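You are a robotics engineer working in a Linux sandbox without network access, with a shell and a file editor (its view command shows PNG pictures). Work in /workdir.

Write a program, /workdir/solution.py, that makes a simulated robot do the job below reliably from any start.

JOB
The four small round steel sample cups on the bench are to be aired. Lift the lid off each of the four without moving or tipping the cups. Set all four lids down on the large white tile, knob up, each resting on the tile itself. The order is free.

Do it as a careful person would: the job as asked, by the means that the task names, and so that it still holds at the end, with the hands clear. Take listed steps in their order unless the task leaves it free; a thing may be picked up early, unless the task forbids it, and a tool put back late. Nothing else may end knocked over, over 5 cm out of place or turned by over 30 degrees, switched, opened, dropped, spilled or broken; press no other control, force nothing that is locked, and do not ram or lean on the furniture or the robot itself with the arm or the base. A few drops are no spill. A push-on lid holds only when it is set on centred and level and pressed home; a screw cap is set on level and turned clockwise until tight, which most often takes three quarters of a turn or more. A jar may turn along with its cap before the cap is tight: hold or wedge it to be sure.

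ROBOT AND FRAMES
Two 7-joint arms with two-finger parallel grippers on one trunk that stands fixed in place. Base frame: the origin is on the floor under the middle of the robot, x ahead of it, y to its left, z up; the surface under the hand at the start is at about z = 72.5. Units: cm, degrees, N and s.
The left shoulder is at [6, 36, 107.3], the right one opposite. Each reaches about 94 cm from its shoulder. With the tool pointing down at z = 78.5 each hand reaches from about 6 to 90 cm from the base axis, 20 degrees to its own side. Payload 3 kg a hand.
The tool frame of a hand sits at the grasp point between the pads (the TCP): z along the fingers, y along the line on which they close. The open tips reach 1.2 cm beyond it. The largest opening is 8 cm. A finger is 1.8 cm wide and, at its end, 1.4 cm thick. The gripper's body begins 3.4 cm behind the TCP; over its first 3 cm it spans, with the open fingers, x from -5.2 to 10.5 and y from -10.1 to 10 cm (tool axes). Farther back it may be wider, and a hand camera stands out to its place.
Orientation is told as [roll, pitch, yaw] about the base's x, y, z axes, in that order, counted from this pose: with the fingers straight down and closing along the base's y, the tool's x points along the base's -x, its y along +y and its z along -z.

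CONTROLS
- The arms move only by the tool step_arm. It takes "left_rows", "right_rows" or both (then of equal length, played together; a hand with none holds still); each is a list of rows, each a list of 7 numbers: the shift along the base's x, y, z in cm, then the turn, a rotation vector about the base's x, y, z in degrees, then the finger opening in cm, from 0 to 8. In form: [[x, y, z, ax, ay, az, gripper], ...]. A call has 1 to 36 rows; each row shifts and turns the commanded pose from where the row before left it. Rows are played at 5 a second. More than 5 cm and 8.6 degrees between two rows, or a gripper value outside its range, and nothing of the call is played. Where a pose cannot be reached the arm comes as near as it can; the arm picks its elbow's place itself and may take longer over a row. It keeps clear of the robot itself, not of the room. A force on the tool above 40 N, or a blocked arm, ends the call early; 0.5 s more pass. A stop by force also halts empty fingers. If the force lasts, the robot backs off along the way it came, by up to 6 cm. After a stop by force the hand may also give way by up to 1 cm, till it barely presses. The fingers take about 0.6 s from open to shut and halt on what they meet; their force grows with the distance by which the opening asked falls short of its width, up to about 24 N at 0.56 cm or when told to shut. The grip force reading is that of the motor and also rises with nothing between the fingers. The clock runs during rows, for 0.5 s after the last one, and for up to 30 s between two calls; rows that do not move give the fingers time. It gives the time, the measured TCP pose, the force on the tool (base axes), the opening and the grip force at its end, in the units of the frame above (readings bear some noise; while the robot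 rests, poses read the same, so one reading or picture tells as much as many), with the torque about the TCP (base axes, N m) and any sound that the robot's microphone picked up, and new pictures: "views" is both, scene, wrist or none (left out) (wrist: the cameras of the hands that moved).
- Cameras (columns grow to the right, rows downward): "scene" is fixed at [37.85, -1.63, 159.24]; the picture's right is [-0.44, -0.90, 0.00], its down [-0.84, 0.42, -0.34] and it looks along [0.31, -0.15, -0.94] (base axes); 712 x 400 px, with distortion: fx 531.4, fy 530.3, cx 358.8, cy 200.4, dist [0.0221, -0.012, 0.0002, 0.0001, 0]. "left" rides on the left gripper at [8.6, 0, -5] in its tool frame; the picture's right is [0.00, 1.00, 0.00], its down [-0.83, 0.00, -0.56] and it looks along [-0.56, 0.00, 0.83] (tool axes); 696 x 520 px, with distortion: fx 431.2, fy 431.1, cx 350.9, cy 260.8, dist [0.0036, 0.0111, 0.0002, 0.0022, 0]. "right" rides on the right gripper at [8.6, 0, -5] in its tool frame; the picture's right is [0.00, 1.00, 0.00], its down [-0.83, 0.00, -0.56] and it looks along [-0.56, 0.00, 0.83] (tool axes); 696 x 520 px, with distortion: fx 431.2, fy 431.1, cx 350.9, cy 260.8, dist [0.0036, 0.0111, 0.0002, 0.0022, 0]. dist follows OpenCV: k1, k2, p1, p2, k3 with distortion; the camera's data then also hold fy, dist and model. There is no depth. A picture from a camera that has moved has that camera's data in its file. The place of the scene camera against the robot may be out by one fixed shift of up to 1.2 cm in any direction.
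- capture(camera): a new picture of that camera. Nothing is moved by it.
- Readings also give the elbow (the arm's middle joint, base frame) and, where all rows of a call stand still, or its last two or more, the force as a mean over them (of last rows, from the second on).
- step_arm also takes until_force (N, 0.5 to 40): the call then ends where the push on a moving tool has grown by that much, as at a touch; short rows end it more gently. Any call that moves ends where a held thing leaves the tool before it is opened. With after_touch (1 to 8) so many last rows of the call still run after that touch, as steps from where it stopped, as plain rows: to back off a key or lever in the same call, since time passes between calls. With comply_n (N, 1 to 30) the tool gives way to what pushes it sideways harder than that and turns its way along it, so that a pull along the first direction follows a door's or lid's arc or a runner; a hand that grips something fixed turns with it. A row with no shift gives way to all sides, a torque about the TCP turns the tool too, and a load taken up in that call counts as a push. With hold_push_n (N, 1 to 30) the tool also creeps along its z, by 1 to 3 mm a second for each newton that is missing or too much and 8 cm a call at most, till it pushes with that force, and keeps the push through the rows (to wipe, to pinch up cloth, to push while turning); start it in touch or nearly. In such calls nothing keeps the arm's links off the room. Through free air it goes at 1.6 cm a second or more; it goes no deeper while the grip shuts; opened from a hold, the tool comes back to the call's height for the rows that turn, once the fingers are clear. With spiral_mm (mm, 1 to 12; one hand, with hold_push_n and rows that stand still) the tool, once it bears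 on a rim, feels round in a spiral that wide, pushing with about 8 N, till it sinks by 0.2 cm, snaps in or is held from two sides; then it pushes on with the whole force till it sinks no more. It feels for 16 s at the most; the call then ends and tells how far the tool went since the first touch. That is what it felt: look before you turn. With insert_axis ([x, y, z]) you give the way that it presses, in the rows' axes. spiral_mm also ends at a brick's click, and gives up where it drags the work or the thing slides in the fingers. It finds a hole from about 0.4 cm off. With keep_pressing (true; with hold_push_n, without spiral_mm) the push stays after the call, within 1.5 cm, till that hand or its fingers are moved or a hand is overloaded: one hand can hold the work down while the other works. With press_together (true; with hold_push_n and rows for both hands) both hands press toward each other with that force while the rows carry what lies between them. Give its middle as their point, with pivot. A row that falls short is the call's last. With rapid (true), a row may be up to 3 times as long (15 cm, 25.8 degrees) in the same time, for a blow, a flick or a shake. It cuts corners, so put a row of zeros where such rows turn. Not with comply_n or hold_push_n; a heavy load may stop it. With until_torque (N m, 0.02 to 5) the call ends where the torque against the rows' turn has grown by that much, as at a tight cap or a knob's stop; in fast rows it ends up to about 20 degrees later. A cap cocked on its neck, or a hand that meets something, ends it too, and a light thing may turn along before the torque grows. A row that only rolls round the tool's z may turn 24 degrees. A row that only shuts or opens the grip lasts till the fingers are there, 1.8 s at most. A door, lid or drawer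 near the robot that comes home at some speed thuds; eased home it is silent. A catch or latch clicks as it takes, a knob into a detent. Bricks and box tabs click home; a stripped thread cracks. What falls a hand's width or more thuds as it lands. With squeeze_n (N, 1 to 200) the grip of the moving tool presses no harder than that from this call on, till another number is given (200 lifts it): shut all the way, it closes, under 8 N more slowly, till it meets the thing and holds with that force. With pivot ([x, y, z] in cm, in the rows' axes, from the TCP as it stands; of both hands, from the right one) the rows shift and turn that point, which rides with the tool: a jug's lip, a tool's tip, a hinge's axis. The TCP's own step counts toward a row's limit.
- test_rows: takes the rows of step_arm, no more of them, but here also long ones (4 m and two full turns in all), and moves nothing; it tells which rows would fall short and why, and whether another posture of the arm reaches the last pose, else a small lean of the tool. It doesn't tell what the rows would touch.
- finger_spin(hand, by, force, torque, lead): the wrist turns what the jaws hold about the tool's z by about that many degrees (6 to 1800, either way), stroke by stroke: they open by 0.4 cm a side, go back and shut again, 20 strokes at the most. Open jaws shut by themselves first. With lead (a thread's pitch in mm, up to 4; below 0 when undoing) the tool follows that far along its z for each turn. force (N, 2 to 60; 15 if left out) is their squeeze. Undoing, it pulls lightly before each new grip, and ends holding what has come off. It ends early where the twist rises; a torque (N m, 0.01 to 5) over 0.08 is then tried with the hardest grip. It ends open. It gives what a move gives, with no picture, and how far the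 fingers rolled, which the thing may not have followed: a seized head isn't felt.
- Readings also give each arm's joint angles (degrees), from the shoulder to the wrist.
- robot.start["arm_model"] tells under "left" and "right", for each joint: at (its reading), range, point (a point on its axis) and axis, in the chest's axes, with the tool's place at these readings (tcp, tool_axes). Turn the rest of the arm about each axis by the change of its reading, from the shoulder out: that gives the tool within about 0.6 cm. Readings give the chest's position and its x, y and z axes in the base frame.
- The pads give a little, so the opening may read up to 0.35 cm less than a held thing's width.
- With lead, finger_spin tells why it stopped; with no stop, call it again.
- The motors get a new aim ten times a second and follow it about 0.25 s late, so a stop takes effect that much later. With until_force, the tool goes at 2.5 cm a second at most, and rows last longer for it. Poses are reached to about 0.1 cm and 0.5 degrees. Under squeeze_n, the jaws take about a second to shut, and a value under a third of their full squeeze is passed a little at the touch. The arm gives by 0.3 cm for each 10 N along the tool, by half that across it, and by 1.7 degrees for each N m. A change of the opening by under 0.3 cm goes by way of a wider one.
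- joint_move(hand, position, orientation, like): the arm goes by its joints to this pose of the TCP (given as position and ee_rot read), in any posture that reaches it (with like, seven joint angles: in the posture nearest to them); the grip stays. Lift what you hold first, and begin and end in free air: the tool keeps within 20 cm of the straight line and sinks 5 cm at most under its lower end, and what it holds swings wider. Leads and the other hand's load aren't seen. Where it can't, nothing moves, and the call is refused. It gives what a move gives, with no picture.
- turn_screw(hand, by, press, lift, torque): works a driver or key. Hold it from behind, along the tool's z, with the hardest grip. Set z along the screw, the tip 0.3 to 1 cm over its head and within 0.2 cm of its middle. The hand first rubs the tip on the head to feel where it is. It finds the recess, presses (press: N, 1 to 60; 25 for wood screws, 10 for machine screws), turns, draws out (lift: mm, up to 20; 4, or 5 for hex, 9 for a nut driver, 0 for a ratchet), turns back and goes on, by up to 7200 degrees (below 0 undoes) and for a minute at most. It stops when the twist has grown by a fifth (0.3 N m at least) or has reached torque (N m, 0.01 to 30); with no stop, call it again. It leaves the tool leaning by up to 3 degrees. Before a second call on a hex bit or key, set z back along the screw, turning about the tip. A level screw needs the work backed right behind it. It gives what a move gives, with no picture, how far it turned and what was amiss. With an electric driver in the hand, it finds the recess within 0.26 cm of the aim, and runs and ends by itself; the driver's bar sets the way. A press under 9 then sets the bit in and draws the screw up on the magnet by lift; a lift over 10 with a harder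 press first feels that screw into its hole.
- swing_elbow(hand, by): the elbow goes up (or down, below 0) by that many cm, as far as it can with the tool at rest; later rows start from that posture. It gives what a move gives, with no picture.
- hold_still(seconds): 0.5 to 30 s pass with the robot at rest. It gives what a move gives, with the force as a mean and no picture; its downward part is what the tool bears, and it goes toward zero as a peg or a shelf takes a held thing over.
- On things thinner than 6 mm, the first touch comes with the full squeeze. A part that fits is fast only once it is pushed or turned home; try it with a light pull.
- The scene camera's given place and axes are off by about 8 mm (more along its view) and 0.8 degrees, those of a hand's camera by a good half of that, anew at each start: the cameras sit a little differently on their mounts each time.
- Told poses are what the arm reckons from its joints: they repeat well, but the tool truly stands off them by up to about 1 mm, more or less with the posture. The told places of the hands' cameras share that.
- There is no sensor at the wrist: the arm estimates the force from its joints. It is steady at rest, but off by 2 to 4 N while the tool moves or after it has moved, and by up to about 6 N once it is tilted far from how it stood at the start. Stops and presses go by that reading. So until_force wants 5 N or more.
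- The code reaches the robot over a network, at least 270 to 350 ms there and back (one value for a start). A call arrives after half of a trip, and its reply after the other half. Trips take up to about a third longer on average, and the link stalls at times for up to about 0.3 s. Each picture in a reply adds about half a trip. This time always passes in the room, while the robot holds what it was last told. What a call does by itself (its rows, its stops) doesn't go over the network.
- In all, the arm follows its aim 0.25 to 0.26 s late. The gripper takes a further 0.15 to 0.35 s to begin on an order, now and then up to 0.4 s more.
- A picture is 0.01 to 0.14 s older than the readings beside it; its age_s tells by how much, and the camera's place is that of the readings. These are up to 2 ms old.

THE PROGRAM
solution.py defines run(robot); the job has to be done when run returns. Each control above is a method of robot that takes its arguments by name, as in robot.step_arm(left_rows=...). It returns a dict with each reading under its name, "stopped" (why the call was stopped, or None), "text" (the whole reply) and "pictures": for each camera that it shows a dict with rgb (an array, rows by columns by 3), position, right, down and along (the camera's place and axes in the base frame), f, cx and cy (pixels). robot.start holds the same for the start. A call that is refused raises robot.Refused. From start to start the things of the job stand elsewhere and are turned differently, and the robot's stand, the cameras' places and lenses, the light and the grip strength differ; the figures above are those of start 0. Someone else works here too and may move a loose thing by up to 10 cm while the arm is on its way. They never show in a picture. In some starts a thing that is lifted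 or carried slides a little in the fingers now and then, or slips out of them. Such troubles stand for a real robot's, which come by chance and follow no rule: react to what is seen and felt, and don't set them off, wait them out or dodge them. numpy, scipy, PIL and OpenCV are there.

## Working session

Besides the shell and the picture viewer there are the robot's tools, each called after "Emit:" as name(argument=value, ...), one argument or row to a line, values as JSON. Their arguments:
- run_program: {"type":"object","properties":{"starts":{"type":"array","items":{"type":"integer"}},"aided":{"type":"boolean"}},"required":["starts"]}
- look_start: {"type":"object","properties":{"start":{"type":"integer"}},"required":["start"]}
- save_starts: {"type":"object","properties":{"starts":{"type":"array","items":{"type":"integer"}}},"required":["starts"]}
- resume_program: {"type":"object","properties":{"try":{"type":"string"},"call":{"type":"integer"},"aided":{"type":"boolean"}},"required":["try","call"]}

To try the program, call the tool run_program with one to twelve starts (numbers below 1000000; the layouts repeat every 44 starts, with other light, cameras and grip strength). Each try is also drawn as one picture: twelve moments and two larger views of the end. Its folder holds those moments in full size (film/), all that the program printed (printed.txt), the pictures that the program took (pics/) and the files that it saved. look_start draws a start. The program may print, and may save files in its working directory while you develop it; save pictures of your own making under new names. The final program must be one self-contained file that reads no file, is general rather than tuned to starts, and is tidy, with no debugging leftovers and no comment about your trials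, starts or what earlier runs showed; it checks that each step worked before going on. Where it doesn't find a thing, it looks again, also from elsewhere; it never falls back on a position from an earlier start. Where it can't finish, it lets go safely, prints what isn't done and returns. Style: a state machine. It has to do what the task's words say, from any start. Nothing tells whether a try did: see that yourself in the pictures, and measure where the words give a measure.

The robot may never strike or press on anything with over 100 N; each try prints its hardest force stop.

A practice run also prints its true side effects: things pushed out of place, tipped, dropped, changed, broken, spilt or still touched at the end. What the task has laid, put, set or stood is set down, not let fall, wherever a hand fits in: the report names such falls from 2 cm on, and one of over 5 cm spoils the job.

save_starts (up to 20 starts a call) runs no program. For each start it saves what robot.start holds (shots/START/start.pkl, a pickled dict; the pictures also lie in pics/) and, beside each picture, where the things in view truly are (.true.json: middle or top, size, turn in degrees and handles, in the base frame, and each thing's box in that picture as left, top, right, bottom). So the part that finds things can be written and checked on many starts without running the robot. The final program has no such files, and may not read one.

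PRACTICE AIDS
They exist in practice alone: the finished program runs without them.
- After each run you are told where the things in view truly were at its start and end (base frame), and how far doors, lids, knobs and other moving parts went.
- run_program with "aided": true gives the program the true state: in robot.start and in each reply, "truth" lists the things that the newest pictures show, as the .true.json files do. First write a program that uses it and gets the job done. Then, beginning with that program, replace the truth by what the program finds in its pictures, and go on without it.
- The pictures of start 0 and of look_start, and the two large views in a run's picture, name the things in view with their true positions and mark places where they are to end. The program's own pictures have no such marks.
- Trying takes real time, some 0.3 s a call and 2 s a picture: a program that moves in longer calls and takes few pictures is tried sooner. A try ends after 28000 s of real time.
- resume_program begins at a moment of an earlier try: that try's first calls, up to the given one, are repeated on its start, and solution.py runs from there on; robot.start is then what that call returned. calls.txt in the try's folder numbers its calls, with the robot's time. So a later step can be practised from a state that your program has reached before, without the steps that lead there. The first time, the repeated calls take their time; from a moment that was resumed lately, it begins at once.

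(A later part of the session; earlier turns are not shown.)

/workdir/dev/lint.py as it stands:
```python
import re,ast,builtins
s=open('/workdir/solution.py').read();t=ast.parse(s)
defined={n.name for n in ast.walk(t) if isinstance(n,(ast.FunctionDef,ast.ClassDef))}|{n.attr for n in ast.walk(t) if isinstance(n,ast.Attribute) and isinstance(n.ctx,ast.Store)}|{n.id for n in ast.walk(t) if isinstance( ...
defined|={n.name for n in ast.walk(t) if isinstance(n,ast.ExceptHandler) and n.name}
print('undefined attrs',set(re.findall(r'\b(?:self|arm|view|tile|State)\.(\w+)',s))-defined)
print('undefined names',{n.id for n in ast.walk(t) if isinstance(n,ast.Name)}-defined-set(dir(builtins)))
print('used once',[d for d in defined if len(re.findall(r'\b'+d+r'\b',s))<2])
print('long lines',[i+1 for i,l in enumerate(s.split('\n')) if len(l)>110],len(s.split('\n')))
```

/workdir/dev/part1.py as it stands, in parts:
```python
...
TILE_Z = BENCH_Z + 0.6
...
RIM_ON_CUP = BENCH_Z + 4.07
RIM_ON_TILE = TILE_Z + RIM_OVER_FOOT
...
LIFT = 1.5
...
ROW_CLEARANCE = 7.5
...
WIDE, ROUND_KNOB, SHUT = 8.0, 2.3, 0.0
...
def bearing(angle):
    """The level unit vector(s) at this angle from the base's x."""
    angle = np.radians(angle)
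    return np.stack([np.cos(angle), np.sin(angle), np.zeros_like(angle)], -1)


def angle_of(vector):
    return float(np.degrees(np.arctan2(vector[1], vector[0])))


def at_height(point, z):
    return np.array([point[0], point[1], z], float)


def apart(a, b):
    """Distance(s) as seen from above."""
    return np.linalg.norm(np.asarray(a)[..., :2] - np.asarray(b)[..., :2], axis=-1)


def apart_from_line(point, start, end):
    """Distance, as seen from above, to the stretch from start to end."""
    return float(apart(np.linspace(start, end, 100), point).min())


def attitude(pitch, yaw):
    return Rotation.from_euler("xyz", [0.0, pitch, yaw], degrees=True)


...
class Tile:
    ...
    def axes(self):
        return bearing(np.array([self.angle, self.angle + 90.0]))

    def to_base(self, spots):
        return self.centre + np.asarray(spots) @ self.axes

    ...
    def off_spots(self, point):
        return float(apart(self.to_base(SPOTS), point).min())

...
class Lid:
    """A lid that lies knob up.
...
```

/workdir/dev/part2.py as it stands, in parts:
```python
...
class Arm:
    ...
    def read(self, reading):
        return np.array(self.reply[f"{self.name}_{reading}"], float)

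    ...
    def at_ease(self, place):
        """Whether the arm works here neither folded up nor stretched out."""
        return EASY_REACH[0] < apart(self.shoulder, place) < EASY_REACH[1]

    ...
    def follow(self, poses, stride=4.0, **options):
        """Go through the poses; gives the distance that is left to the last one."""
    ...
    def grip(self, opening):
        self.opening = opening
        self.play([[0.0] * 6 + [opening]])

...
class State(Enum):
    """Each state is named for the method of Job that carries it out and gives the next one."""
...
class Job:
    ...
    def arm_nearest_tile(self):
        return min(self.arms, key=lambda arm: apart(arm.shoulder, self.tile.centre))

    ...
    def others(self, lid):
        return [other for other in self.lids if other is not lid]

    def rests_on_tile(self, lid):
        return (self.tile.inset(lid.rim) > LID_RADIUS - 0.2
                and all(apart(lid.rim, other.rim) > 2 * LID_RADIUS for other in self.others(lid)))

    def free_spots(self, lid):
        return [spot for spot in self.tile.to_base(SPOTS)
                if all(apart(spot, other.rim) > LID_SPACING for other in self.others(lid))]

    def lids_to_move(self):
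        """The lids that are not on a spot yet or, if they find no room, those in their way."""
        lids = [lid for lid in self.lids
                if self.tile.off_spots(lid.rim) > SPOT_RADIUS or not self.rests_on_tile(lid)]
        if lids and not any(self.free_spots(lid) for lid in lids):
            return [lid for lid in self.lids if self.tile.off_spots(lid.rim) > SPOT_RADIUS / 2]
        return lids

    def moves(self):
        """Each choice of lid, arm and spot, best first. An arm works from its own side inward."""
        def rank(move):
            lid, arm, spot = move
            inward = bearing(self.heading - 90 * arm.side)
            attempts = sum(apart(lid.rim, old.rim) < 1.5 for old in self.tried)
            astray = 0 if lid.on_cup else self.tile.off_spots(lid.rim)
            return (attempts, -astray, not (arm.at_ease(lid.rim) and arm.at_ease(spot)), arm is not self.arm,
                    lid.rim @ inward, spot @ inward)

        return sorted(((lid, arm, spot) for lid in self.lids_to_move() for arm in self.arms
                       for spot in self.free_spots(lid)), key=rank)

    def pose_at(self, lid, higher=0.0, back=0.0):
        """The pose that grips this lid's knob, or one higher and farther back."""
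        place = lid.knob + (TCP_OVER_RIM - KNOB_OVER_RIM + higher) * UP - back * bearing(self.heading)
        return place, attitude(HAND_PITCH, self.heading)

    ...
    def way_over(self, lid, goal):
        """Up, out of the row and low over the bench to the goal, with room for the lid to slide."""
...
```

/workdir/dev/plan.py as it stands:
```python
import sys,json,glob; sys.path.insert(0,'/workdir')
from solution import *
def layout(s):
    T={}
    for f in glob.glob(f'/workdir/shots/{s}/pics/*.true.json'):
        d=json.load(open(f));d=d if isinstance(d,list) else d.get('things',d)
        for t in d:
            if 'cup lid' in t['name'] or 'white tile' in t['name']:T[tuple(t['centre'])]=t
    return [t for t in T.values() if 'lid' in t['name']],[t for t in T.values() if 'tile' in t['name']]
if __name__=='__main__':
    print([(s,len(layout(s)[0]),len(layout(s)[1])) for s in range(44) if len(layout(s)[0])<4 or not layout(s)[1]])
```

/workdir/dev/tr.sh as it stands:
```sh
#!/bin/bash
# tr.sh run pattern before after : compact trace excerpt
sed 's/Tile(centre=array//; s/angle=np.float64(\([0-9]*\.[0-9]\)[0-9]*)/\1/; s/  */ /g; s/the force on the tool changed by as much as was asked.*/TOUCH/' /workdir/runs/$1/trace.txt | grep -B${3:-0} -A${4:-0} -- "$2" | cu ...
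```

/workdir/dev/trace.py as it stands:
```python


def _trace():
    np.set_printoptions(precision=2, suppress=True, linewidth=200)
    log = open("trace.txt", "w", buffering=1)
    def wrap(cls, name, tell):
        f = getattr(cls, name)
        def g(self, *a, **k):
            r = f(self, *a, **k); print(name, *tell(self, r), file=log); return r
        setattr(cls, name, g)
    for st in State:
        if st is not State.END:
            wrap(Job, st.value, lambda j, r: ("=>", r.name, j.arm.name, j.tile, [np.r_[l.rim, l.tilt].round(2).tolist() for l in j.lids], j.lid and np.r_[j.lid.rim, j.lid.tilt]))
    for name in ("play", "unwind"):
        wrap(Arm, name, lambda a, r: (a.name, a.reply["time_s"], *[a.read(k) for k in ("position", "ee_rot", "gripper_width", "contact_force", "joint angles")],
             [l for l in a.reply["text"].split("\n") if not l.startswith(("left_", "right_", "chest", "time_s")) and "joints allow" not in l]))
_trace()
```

```bash
cd /workdir && cat > dev/plan2.py <<'EOF'
import sys; sys.path.insert(0,'/workdir/dev')
from plan import *
class A(Arm):
    def __init__(s,name,side): s.name,s.side=name,side; s.shoulder=np.array([6.,36*side,0])
def sim(s,verbose=False):
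    L,T=layout(s)
    j=Job.__new__(Job); j.arms=[A('right',-1),A('left',1)]
    t=T[0]
    if verbose: print(t)
    j.tile=Tile(at_height(t['centre'],TILE_Z),t['yaw'] if 'yaw' in t else t['turn'])
    if t['size'][0]<t['size'][1]: j.tile.angle+=90
    j.lids=[Lid(at_height(l['centre'],RIM_ON_CUP)) for l in L]; j.cups=list(j.lids); j.tried=[]
    j.arm=j.arm_nearest_tile(); out=[]
    for k in range(4):
        lid,arm,spot=j.moves()[0]; j.arm=arm
        way=j.way_over(lid,(spot,attitude(0,0)))
        pts=np.linspace(way[1][0],way[2][0],200); ln=apart(pts[0],pts[-1])
        over=np.zeros(200,bool)
        for o in j.others(lid):
            if not o.on_cup: over|=apart(pts,o.rim)<5.5
        out.append((arm.name[0],round(float(ln),1),round(float(over.mean()*ln),1),way[0][0][2]>82))
        j.lids.remove(lid); j.lids.append(Lid(at_height(spot,RIM_ON_TILE))); j.tried.append(lid)
    return out,j
if __name__=='__main__':
    tot=ov=0
    for s in range(44):
        o,j=sim(s,s==0)
        tot+=sum(x[1] for x in o); ov+=sum(x[2] for x in o)
        print(s,' '.join(f"{a}{l:.0f}/{v:.0f}{'B' if b else ''}" for a,l,v,b in o),end=' | ' if s%3<2 else '\n')
    print('\n',tot,ov)
EOF
python dev/plan2.py
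```

```text
{'name': 'large white tile', 'centre': [57.4, -28.1, 72.8], 'size': [25.0, 13.0, 0.6], 'yaw': -90.0, 'tilt': 0, 'foot_top_z': [72.5, 73.1], 'box': [-2, 114, 65, 261]}
0 r11/0 r20/0 r26/0 r29/0 | 1 r9/0 r17/0 r24/0 r26/0 | 2 r7/0 r16/0 r19/0 r23/0
3 r8/0 r13/0 r16/0 l18/0 | 4 r5/0 r13/0 r17/0 r21/0 | 5 l12/0 l11/0 l12/8 l12/0
6 l12/0 l13/11 l4/0 r29/20 | 7 r9/0 r11/0 r11/0 r15/0 | 8 l14/0 l11/0 l11/8 l10/0
9 r15/0 r24/0 r29/0 r32/0 | 10 r5/0 r14/0 r20/0 r23/0 | 11 r13/0 r18/0 r24/0 l24/0
12 r13/0 r10/8 r4/0 r9/0 | 13 r9/0 r15/0 r18/0 r20/0 | 14 r7/0 r12/0 l21/0 l14/0
15 r3/0 l18/0 l14/0 l10/8 | 16 r11/0 r17/0 l24/0 l23/7 | 17 r9/0 l24/0 l21/0 l17/11
18 r16/0 r14/10 r9/0 r15/0 | 19 r13/0 r13/6 r9/0 r14/0 | 20 r9/0 r11/0 r11/0 r14/0
21 r13/0 r24/0 l32/0 l28/0 | 22 r14/0 l25/0 l27/11 l16/0 | 23 r14/0 r13/1 r8/0 l11/0
24 l11/0 l8/0 l12/0 r14/0 | 25 r11/0 r19/0 r24/0 l27/0 | 26 r12/0 r13/0 r11/0 l14/0
27 r11/0 r13/0 r12/0 r15/0 | 28 l12/0 l14/11 l8/0 r31/18 | 29 r11/0 r16/0 r16/0 l19/0
30 r10/0 r11/1 l15/0 l10/0 | 31 r8/0 r13/0 r14/0 r19/0 | 32 r11/0 r18/0 r24/0 r25/0
33 r15/0 l30/0 l30/6 l23/13 | 34 l23/0 l20/0 l17/11 l9/0 | 35 r12/0 r15/0 l19/0 l18/6
36 r12/0 r20/0 r24/0 r28/0 | 37 r9/0 r20/0 r25/0 l30/0 | 38 r14/0 r15/0 r12/0 r15/0
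39 r11/0 r17/0 r19/0 r23/0 | 40 r21/0 l39/0 l36/0 l31/11 | 41 r11/0 r17/0 r22/0 l23/0
42 r8/0 r21/0 l32/0 l25/0 | 43 r9/0 r15/0 r21/0 r22/0 | 
 2904.1 186.2
```

```bash
cd /workdir && cat > dev/plan3.py <<'EOF'
from plan2 import *
def mk(kind):
    def moves(self):
        def rank(move):
            lid, arm, spot = move
            inward = bearing(self.heading - 90 * arm.side)
            attempts = sum(apart(lid.rim, old.rim) < 1.5 for old in self.tried)
            astray = 0 if lid.on_cup else self.tile.off_spots(lid.rim)
            clear=lambda l: l.rim-ROW_CLEARANCE*bearing(self.heading)
            cross=sum(apart_from_line(o.rim,clear(lid),spot)<5.5 for o in self.others(lid) if not o.on_cup)
            rest=[o for o in self.others(lid) if o.on_cup] or [lid]
            far=-np.mean([apart(clear(o),spot) for o in rest])
            k={'a':(spot@inward,),'b':(cross,spot@inward),'c':(far,),'d':(cross,far)}[kind]
            return (attempts, -astray, not (arm.at_ease(lid.rim) and arm.at_ease(spot)), arm is not self.arm, lid.rim @ inward,*k)
        return sorted(((lid, arm, spot) for lid in self.lids_to_move() for arm in self.arms for spot in self.free_spots(lid)), key=rank)
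    return moves
for kind in 'abcd':
    Job.moves=mk(kind); tot=ov=n=0
    for s in range(44):
        o,j=sim(s); tot+=sum(x[1] for x in o); ov+=sum(x[2] for x in o); n+=sum(x[2]>0 for x in o)
    print(kind,round(tot),round(ov),n)
EOF
cd dev && python plan3.py
```

```text
a 2904 186 20
b 2935 216 20
c 2943 93 11
d 2955 112 9
```

```bash
cd /workdir && cat > dev/plan3.py <<'EOF'
from plan2 import *
def mk(kind):
    def moves(self):
        def rank(move):
            lid, arm, spot = move
            inward = bearing(self.heading - 90 * arm.side)
            attempts = sum(apart(lid.rim, old.rim) < 1.5 for old in self.tried)
            astray = 0 if lid.on_cup else self.tile.off_spots(lid.rim)
            far=-sum(apart(o.rim,spot) for o in self.others(lid) if o.on_cup)
            far2=-sum(apart(o.rim,spot) for o in self.lids if o.on_cup)
            k={'a':(lid.rim@inward,far),'b':(lid.rim@inward,far2),'c':(far,apart(lid.rim,spot)),'d':(far+apart(lid.rim,spot),)}[kind]
            return (attempts, -astray, not (arm.at_ease(lid.rim) and arm.at_ease(spot)), arm is not self.arm,*k)
        return sorted(((lid, arm, spot) for lid in self.lids_to_move() for arm in self.arms for spot in self.free_spots(lid)), key=rank)
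    return moves
for kind in 'abcd':
    Job.moves=mk(kind); tot=ov=n=sw=0; bad=[]
    for s in range(44):
        o,j=sim(s); tot+=sum(x[1] for x in o); ov+=sum(x[2] for x in o); n+=sum(x[2]>0 for x in o); sw+=sum(a[0]!=b[0] for a,b in zip(o,o[1:]))
        if any(x[2]>0 for x in o): bad.append(s)
    print(kind,round(tot),round(ov),n,sw,bad)
EOF
cd dev && python plan3.py
```

```text
a 2974 58 5 22 [6, 22, 23, 28, 40]
b 3194 72 7 22 [6, 15, 22, 28, 40]
c 2904 11 1 22 [22]
d 2913 87 8 22 [5, 6, 22, 26, 28, 38, 40]
```

```bash
cd /workdir && python - <<'EOF'
p='dev/part2.py'; s=open(p).read()
old=s[s.index('        """Each choice of lid, arm and spot, best first.'):s.index('        return sorted(((lid, arm, spot)')]
new='''        """Each choice of lid, arm and spot, best first.

        Spots far from the lids yet to come are filled first, so that no lid is carried over another."""
        def rank(move):
            lid, arm, spot = move
            attempts = sum(apart(lid.rim, old.rim) < 1.5 for old in self.tried)
            astray = 0 if lid.on_cup else self.tile.off_spots(lid.rim)
            remoteness = sum(apart(spot, other.rim) for other in self.others(lid) if other.on_cup)
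            return (attempts, -astray, not (arm.at_ease(lid.rim) and arm.at_ease(spot)), arm is not self.arm,
                    -remoteness, apart(lid.rim, spot))

'''
open(p,'w').write(s.replace(old,new))
EOF
cat dev/part1.py dev/part2.py > solution.py && python dev/lint.py && (cd dev; python plan2.py | tail -18) && cat dev/part1.py dev/part2.py dev/trace.py > solution.py && python -c "import solution" && rm -f trace.txt
```

```text
undefined attrs set()
undefined names set()
used once []
long lines [] 908
{'name': 'large white tile', 'centre': [57.4, -28.1, 72.8], 'size': [25.0, 13.0, 0.6], 'yaw': -90.0, 'tilt': 0, 'foot_top_z': [72.5, 73.1], 'box': [-2, 114, 65, 261]}
0 r11/0 r20/0 r26/0 r29/0 | 1 r9/0 r17/0 r24/0 r26/0 | 2 r7/0 r16/0 r19/0 r23/0
3 r8/0 r13/0 r16/0 l18/0 | 4 r5/0 r13/0 r17/0 r21/0 | 5 l11/0 l17/0 l12/0 l18/0
6 l8/0 l11/0 l6/0 r10/0 | 7 r11/0 r9/0 r11/0 r15/0 | 8 l10/0 l11/0 l11/0 l14/0
9 r15/0 r24/0 r29/0 r32/0 | 10 r5/0 r14/0 r20/0 r23/0 | 11 r13/0 r18/0 r24/0 l24/0
12 r8/0 r10/0 r11/0 r13/0 | 13 r9/0 r15/0 r18/0 r20/0 | 14 r16/0 r14/0 l22/0 l20/0
15 r3/0 l21/0 l18/0 l3/0 | 16 r11/0 r17/0 l23/0 l24/0 | 17 r9/0 l17/0 l21/0 l24/0
18 r15/0 r9/0 r14/0 r16/0 | 19 r13/0 r13/0 r13/0 r14/0 | 20 r11/0 r9/0 r11/0 r14/0
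21 r13/0 r24/0 l28/0 l32/0 | 22 r10/0 l7/0 l27/11 l25/0 | 23 r13/0 r14/0 r8/0 l11/0
24 l9/0 l12/0 l13/0 r14/0 | 25 r11/0 r19/0 r24/0 l27/0 | 26 r13/0 r12/0 r11/0 l14/0
27 r13/0 r11/0 r12/0 r15/0 | 28 l13/0 l15/0 l6/0 r10/0 | 29 r11/0 r16/0 r16/0 l19/0
30 r11/0 r10/0 l11/0 l16/0 | 31 r13/0 r8/0 r15/0 r20/0 | 32 r11/0 r18/0 r24/0 r25/0
33 r15/0 l23/0 l30/0 l30/0 | 34 l9/0 l17/0 l20/0 l23/0 | 35 r12/0 r15/0 l18/0 l19/0
36 r12/0 r20/0 r24/0 r28/0 | 37 r9/0 r20/0 r25/0 l30/0 | 38 r15/0 r14/0 r12/0 r15/0
39 r11/0 r17/0 r19/0 r23/0 | 40 r21/0 l33/0 l31/0 l42/0 | 41 r11/0 r17/0 r22/0 l23/0
42 r12/0 r20/0 l27/0 l32/0 | 43 r9/0 r15/0 r21/0 r22/0 | 
 2904.2000000000003 10.9
```

Emit:
run_program(
  starts=[86,77],
)

```text
start 86: the program ran to its end; ended at 150 s after 68 calls; force stops 0; side effects: none; picture: runs/016_start86/film.png
truly, at the start (base frame, cm): domed cup lid middle [70.8, 17.8, 77.6], turned -90.0 degrees; large white tile middle [53.2, -16.5, 72.8], turned 118.0 degrees; domed cup lid middle [70.9, 10.8, 77.6], turned -67.0 degrees; domed cup lid middle [71.4, -2.9, 77.6], turned -21.0 degrees; flat cup lid middle [71.5, -16.3, 77.6], turned 25.0 degrees; amber rubber tube middle [64.8, 32.1, 72.9]; steel sample cup middle [71.5, -16.3, 74.6], turned 25.0 degrees; steel sample cup middle [70.8, 17.8, 74.6], turned -90.0 degrees; pipette plunger middle [72.8, 26.5, 73.8], slid to -0.0 (shut 0.0, open 1.2); bath temperature dial middle [74.5, 6.5, 81.3], turned to 0.0 degrees (shut 0.0, open 260.0); steel sample cup middle [70.9, 10.8, 74.6], turned -67.0 degrees; knobbed hole cap middle [84.8, 13.2, 95.6], turned -89.0 degrees; wide steel ring middle [84.8, 13.2, 95.0], turned -89.0 degrees; narrow steel ring middle [84.8, 13.2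, 95.0], turned -89.0 degrees; napkin pack middle [66.9, -57.7, 77.6], turned -80.0 degrees; hot plate dial middle [77.2, -52.7, 78.8], turned to 0.0 degrees (shut 0.0, open 270.0)
truly, at the end (base frame, cm): domed cup lid middle [53.6, -12.9, 74.3], turned -90.0 degrees; large white tile middle [53.2, -16.5, 72.8], turned 118.0 degrees; domed cup lid middle [47.2, -10.1, 74.3], turned -67.0 degrees; domed cup lid middle [59.4, -22.9, 74.3], turned -21.0 degrees; flat cup lid middle [52.4, -20.0, 74.3], turned 25.0 degrees; bath mains switch middle [74.9, -6.4, 81.3], turned to 0.0 degrees (shut 0.0, open 90.0); steel sample cup middle [71.5, -16.3, 74.6], turned 25.0 degrees; knobbed hole cap middle [85.2, -9.5, 95.6], turned -89.0 degrees; wide steel ring middle [85.2, -9.5, 95.0], turned -89.0 degrees; narrow steel ring middle [85.2, -9.5, 95.0], turned -89.0 degrees; steel sample cup middle [71.4, -2.9, 74.6], turned -21.0 degrees; bath temperature dial middle [74.5, 6.5, 81.3], turned to 0.0 degrees (shut 0.0, open 260.0); knobbed hole cap middle [85.0, 1.8, 95.6], turned -89.0 degrees; wide steel ring middle [85.0, 1.8, 95.0], turned -89.0 degrees; narrow steel ring middle [85.0, 1.8, 95.0], turned -89.0 degrees; vial box lid middle [90.7, -4.9, 106.8], turned to -0.0 degrees (shut 0.0, open 160.0)
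truly, parts that move: pipette plunger slides from 0 (shut) to 12 (open) mm: -0 at the start, -0 to -0 on the way, -0 at the end; bath temperature dial turns from 0 (shut) to 260 (open) degrees: 0 at the start, 0 to 0 on the way, 0 at the end; hot plate dial turns from 0 (shut) to 270 (open) degrees: 0 at the start, 0 to 0 on the way, 0 at the end; bath mains switch turns from 0 (shut) to 90 (open) degrees: 0 at the start, 0 to 0 on the way, 0 at the end; vial box lid turns from 0 (shut) to 160 (open) degrees: -0 at the start, -0 to -0 on the way, -0 at the end
Done: all four lids rest on the tile, knob up.

start 77: the program ran to its end; ended at 148 s after 71 calls; force stops 0; side effects: none; picture: runs/016_start77/film.png
truly, at the start (base frame, cm): domed cup lid middle [75.8, 22.8, 77.6], turned -90.0 degrees; large white tile middle [60.6, -15.5, 72.8], turned 75.0 degrees; domed cup lid middle [75.9, 15.8, 77.6], turned -67.0 degrees; domed cup lid middle [76.4, 2.1, 77.6], turned -21.0 degrees; flat cup lid middle [76.5, -11.3, 77.6], turned 25.0 degrees; amber rubber tube middle [69.8, 37.1, 72.9]; steel sample cup middle [75.8, 22.8, 74.6], turned -90.0 degrees; pipette plunger middle [77.8, 31.5, 73.8], slid to -0.0 (shut 0.0, open 1.2); steel sample cup middle [76.5, -11.3, 74.6], turned 25.0 degrees; steel sample cup middle [75.9, 15.8, 74.6], turned -67.0 degrees; bath temperature dial middle [79.5, 11.5, 81.3], turned to 0.0 degrees (shut 0.0, open 260.0); bagged buffer salt bottle middle [80.3, 47.2, 75.8], turned -88.0 degrees; knobbed hole cap middle [89.8, 18.2, 95.6], turned -89.0 degrees; wide steel ring middle [89.8, 18.2, 95.0], turned -89.0 degrees; narrow steel ring middle [89.8, 18.2, 95.0], turned -89.0 degrees; bath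 mains switch middle [79.9, -1.4, 81.3], turned to 0.0 degrees (shut 0.0, open 90.0)
truly, at the end (base frame, cm): domed cup lid middle [63.9, -13.3, 74.3], turned -90.0 degrees; large white tile middle [60.6, -15.5, 72.8], turned 75.0 degrees; domed cup lid middle [60.0, -6.6, 74.3], turned -96.0 degrees; domed cup lid middle [57.1, -17.5, 74.3], turned -21.0 degrees; flat cup lid middle [60.6, -24.2, 74.3], turned 25.0 degrees; bath mains switch middle [79.9, -1.4, 81.3], turned to 0.0 degrees (shut 0.0, open 90.0); steel sample cup middle [76.5, -11.3, 74.6], turned 25.0 degrees; knobbed hole cap middle [90.2, -4.5, 95.6], turned -89.0 degrees; wide steel ring middle [90.2, -4.5, 95.0], turned -89.0 degrees; narrow steel ring middle [90.2, -4.5, 95.0], turned -89.0 degrees; steel sample cup middle [76.4, 2.1, 74.6], turned -21.0 degrees; knobbed hole cap middle [90.0, 6.8, 95.6], turned -89.0 degrees; wide steel ring middle [90.0, 6.8, 95.0], turned -89.0 degrees; narrow steel ring middle [90.0, 6.8, 95.0], turned -89.0 degrees; bath temperature dial middle [79.5, 11.5, 81.3], turned to 0.0 degrees (shut 0.0, open 260.0); black vial cap middle [96.6, -3.1, 100.3], turned 0.0 degrees
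truly, parts that move: pipette plunger slides from 0 (shut) to 12 (open) mm: -0 at the start, -0 to -0 on the way, -0 at the end; bath temperature dial turns from 0 (shut) to 260 (open) degrees: 0 at the start, 0 to 0 on the way, 0 at the end; bath mains switch turns from 0 (shut) to 90 (open) degrees: 0 at the start, 0 to 0 on the way, 0 at the end; hot plate dial turns from 0 (shut) to 270 (open) degrees: 0 at the start, 0 to 0 on the way, 0 at the end
Done: all four lids rest on the tile, knob up.
```

```bash
cd /workdir && dev/tr.sh 016_start86 "^grasp" 2 0 200; dev/tr.sh 016_start77 "^set_down" 1 0 200; grep -c . runs/016_start77/trace.txt; grep -E "^(choose|survey|approach|aim)" runs/016_start77/trace.txt | sed 's/Tile.*)) //' | cut -c1-220
```

```text
play right 34.5 [ 71.41 -16.29 79.42] [ 0.1 -20.2 1. ] 2.33 [-2.2 1.3 1.6] [ 16.3 41.7 -1. 108.2 -22.4 11.3 35.9] []
play right 36.0 [ 71.41 -16.3 79.44] [ 0.1 -20.3 1. ] 0.99 [-2.5 0.6 1.4] [ 16.3 41.7 -1. 108.2 -22.4 11.4 35.9] []
grasp => CARRY right ([ 53.3 , -16.46, 73.1 ]), 117.8) [[71.66, -2.91, 76.57, 0.0], [71.13, 10.82, 76.57, 0.0], [71.04, 17.74, 76.57, 0.0]] [ 71.54 -16.34 76.57 0. ]
--
play right 63.5 [71.36 -2.89 79.42] [ -0.2 -19.9 1.2] 2.26 [-2. -0.5 -0.5] [ 25.2 48.3 1.6 93.9 -26.7 21.8 48.4] []
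play right 64.9 [71.35 -2.9 79.39] [ -0.2 -19.9 1.2] 0.99 [-2.2 -0.7 0.4] [ 25.2 48.3 1.6 94. -26.7 21.7 48.4] []
grasp => CARRY right ([ 53.35, -16.6 , 73.1 ]), 117.9) [[52.57, -20.05, 73.37, 0.0], [71.13, 10.82, 76.57, 0.0], [71.04, 17.74, 76.57, 0.0]] [71.44 -2.93 76.57 0. ]
--
play left 98.7 [70.89 10.65 79.38] [ 0. -19.9 0.7] 2.26 [ 1.3 -0.1 -0.3] [ 15.1 43.7 5.2 103.1 -35.2 17.4 51.2] []
play left 100.1 [70.8 10.68 79.34] [ 0. -19.9 0.7] 1.02 [ 1.1 0. -0.6] [ 15.1 43.7 5.1 103.2 -35.2 17.3 51.2] []
grasp => CARRY left ([ 53.35, -16.55, 73.1 ]), 117.9) [[59.59, -22.81, 73.37, 0.0], [52.58, -20.02, 73.37, 0.0], [71.04, 17.74, 76.57, 0.0]] [70.9 10.63 76.57 0. ]
--
play left 132.1 [70.75 17.63 79.35] [ 0.1 -20.1 1.3] 2.33 [0.3 0.7 1.6] [ 17.6 40.6 -3.1 110.4 -21. 10.5 36.8] []
play left 133.6 [70.74 17.64 79.34] [ 0.1 -20. 1.3] 1.08 [0.8 0.6 1.7] [ 17.6 40.6 -3.1 110.4 -21. 10.5 36.8] []
grasp => CARRY left ([ 52.75, -16.52, 73.1 ]), 117.9) [[58.92, -22.78, 73.37, 0.0], [46.79, -10.17, 73.37, 0.0], [52.0, -20.05, 73.37, 0.0]] [70.86 17.61 76.57 0. ]
play right 41.9 [ 60.56 -24.2 76.21] [ 0. -20. 1.2] 1.03 [-0.4 -1.5 0. ] [ 20.1 35.2 -12.6 131.5 -34.1 -7. 44.4] ["stopped in row 9 (right hand): TOUCH
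set_down => RELEASE right ([ 60.28, -15.34, 73.1 ]), 75.3) [[76.1, 2.19, 76.57, 0.0], [75.63, 15.85, 76.57, 0.0], [75.54, 22.78, 76.57, 0.0]] [ 76.53 -11.26 76.57 0. ]
--
play right 71.5 [ 57.11 -17.54 76.16] [ 0.1 -19.8 1. ] 1.03 [ 0.5 -2.1 0.6] [ 24.7 34.3 -12.5 128. -68.4 -2.4 83.3] ["stopped in row 9 (right hand): TOUCH
set_down => RELEASE right ([ 60.3 , -15.37, 73.1 ]), 75.3) [[60.36, -24.07, 73.37, 0.0], [75.63, 15.85, 76.57, 0.0], [75.54, 22.78, 76.57, 0.0]] [76.5 2.13 76.57 0. ]
--
play left 108.6 [59.96 -6.59 76.27] [ -0.2 -20.2 -28.9] 1.03 [-0.3 0.8 0.6] [ 30. 46.9 5.9 104.5 -33.5 10.2 36.4] ["stopped in row 9 (left hand): TOUCH
set_down => RELEASE left ([ 60.29, -15.37, 73.1 ]), 75.3) [[60.35, -24.06, 73.37, 0.0], [56.89, -17.44, 73.37, 0.0], [75.54, 22.78, 76.57, 0.0]] [76.08 15.77 76.57 0. ]
--
play left 142.1 [ 63.94 -13.36 76.11] [ -0.1 -20.1 1.2] 1.08 [-0.8 -1.8 0.5] [ 47.8 57.7 -7.9 81.3 -16.1 27.9 59. ] ["stopped in row 9 (left hand): TOUCH
set_down => RELEASE left ([ 60.79, -15.41, 73.1 ]), 75.4) [[60.18, -6.45, 73.37, 0.0], [57.3, -17.46, 73.37, 0.0], [60.83, -24.09, 73.37, 0.0]] [75.99 22.73 76.57 0. ]
87
survey => CHOOSE right [[76.1, 2.19, 76.57, 0.0], [75.63, 15.85, 76.57, 0.0], [76.22, -11.13, 76.57, 0.0], [75.54, 22.78, 76.57, 0.0]] None
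choose => APPROACH right [[76.1, 2.19, 76.57, 0.0], [75.63, 15.85, 76.57, 0.0], [76.22, -11.13, 76.57, 0.0], [75.54, 22.78, 76.57, 0.0]] [ 76.22 -11.13  76.57   0.  ]
approach => AIM right [[76.1, 2.19, 76.57, 0.0], [75.63, 15.85, 76.57, 0.0], [75.54, 22.78, 76.57, 0.0]] [ 76.48 -11.25  76.57   0.  ]
aim => GRASP right [[76.1, 2.19, 76.57, 0.0], [75.63, 15.85, 76.57, 0.0], [75.54, 22.78, 76.57, 0.0]] [ 76.53 -11.26  76.57   0.  ]
survey => CHOOSE right [[76.05, 2.12, 76.57, 0.0], [60.36, -24.07, 73.37, 0.0], [75.63, 15.85, 76.57, 0.0], [75.54, 22.78, 76.57, 0.0]] [ 76.53 -11.26  76.57   0.  ]
choose => APPROACH right [[76.05, 2.12, 76.57, 0.0], [60.36, -24.07, 73.37, 0.0], [75.63, 15.85, 76.57, 0.0], [75.54, 22.78, 76.57, 0.0]] [76.05  2.12 76.57  0.  ]
approach => AIM right [[60.36, -24.07, 73.37, 0.0], [75.63, 15.85, 76.57, 0.0], [75.54, 22.78, 76.57, 0.0]] [76.34  2.13 76.57  0.  ]
aim => GRASP right [[60.36, -24.07, 73.37, 0.0], [75.63, 15.85, 76.57, 0.0], [75.54, 22.78, 76.57, 0.0]] [76.5   2.13 76.57  0.  ]
survey => CHOOSE right [[60.35, -24.06, 73.37, 0.0], [56.89, -17.44, 73.37, 0.0], [75.63, 15.85, 76.57, 0.0], [75.54, 22.78, 76.57, 0.0]] [76.5   2.13 76.57  0.  ]
choose => APPROACH left [[60.35, -24.06, 73.37, 0.0], [56.89, -17.44, 73.37, 0.0], [75.63, 15.85, 76.57, 0.0], [75.54, 22.78, 76.57, 0.0]] [75.63 15.85 76.57  0.  ]
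approach => AIM left [[60.35, -24.06, 73.37, 0.0], [56.89, -17.44, 73.37, 0.0], [75.54, 22.78, 76.57, 0.0]] [76.16 15.82 76.57  0.  ]
aim => GRASP left [[60.35, -24.06, 73.37, 0.0], [56.89, -17.44, 73.37, 0.0], [75.54, 22.78, 76.57, 0.0]] [76.08 15.77 76.57  0.  ]
survey => CHOOSE left [[60.18, -6.45, 73.37, 0.0], [57.3, -17.46, 73.37, 0.0], [60.83, -24.09, 73.37, 0.0], [75.54, 22.78, 76.57, 0.0]] [76.08 15.77 76.57  0.  ]
choose => APPROACH left [[60.18, -6.45, 73.37, 0.0], [57.3, -17.46, 73.37, 0.0], [60.83, -24.09, 73.37, 0.0], [75.54, 22.78, 76.57, 0.0]] [75.54 22.78 76.57  0.  ]
approach => AIM left [[60.18, -6.45, 73.37, 0.0], [57.3, -17.46, 73.37, 0.0], [60.83, -24.09, 73.37, 0.0]] [76.05 22.74 76.57  0.  ]
aim => GRASP left [[60.18, -6.45, 73.37, 0.0], [57.3, -17.46, 73.37, 0.0], [60.83, -24.09, 73.37, 0.0]] [75.99 22.73 76.57  0.  ]
survey => CHOOSE left [[60.13, -6.45, 73.37, 0.0], [64.01, -13.23, 73.37, 0.0], [57.26, -17.46, 73.37, 0.0], [60.76, -24.1, 73.37, 0.0]] [75.99 22.73 76.57  0.  ]
choose => FINISH left [[60.13, -6.45, 73.37, 0.0], [64.01, -13.23, 73.37, 0.0], [57.26, -17.46, 73.37, 0.0], [60.76, -24.1, 73.37, 0.0]] [75.99 22.73 76.57  0.  ]
```

View /workdir/runs/016_start77/film.png

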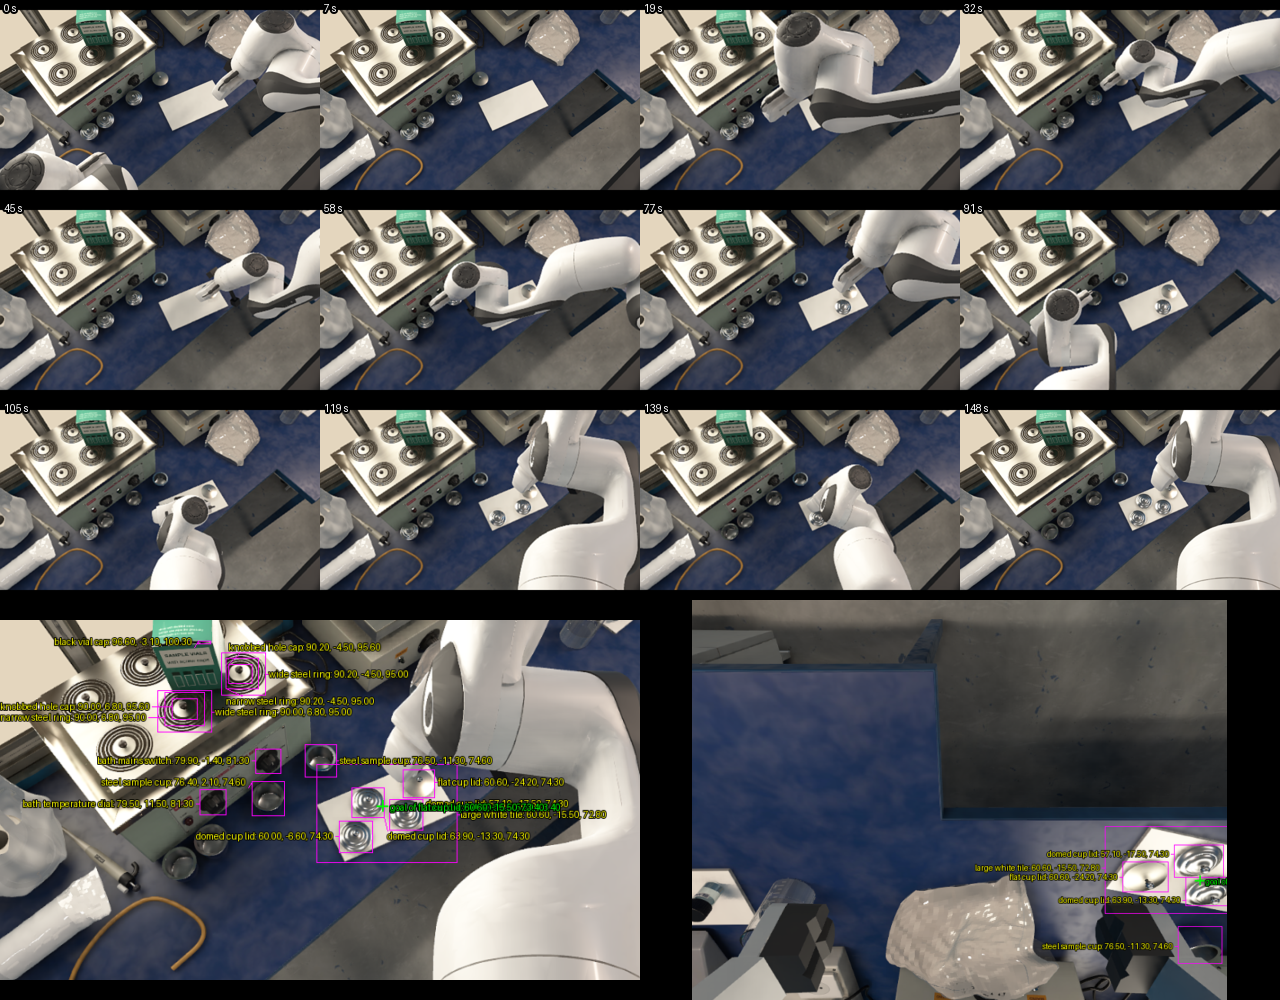

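```bash
cd /workdir && cat > dev/faults.py <<'EOF'


# ---- development only: let go of lids at awkward places, then let the job recover
def run(robot):
    j=Job(robot)
    rng=np.random.default_rng(int(abs(robot.start["pictures"]["scene"]["rgb"].astype(int).sum())%2**31))
    plan=list(rng.permutation(["edge","cup","none"]))[:2]+["none","onlid"]
    real=Job.carry
    def carry(j):
        kind=plan.pop(0) if plan else "none"
        a=j.arm; far=np.sign(j.tile.axes[1]@bearing(j.heading))
        ontile=[l.rim for l in j.lids if j.rests_on_tile(l)]
        if kind=="none" or kind=="onlid" and not ontile or kind=="cup" and not j.lid.on_cup: return real(j)
        if kind=="onlid": p=ontile[-1]+rng.uniform(3.5,6.0)*bearing(angle_of(j.goal[0]-ontile[-1])+rng.uniform(-30,30))
        if kind=="edge":
            for _ in range(200):
                p=j.tile.to_base([rng.uniform(-12,12),far*(6.5+rng.uniform(-1.0,2.6))])
                if all(apart(p,q.rim)>7 for q in j.lids+j.cups): break
        if kind=="cup": p=j.lid.rim-rng.choice([rng.uniform(0.3,2.0),rng.uniform(2,7)])*bearing(j.heading)
        up=j.pose_at(j.lid,LIFT)
        if kind=="cup": a.follow([up,(at_height(p,up[0][2]),up[1])],1.0)
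        else: a.follow(j.way_over(j.lid,(p,up[1])),2.0)
        a.grip(ROUND_KNOB); robot.hold_still(seconds=1.0)
        T=[t for t in robot.capture(camera=a.name)["truth"] if "cup lid" in t["name"] and apart(t["centre"],p)<8]
        T.sort(key=lambda t: apart(t["centre"],p))
        print("DROP",kind,round(float(apart(p,j.lid.rim)),1),[(t["centre"],t["tilt"]) for t in T[:1]])
        return State.RELEASE
    Job.carry=carry
    j.run()
    Job.carry=real
EOF
cat dev/part1.py dev/part2.py dev/trace.py dev/faults.py > solution.py && python -c "import solution" && rm -f trace.txt && python dev/lint.py
```

```text
undefined attrs set()
undefined names set()
used once []
long lines [920, 922, 923, 938, 948] 955
```

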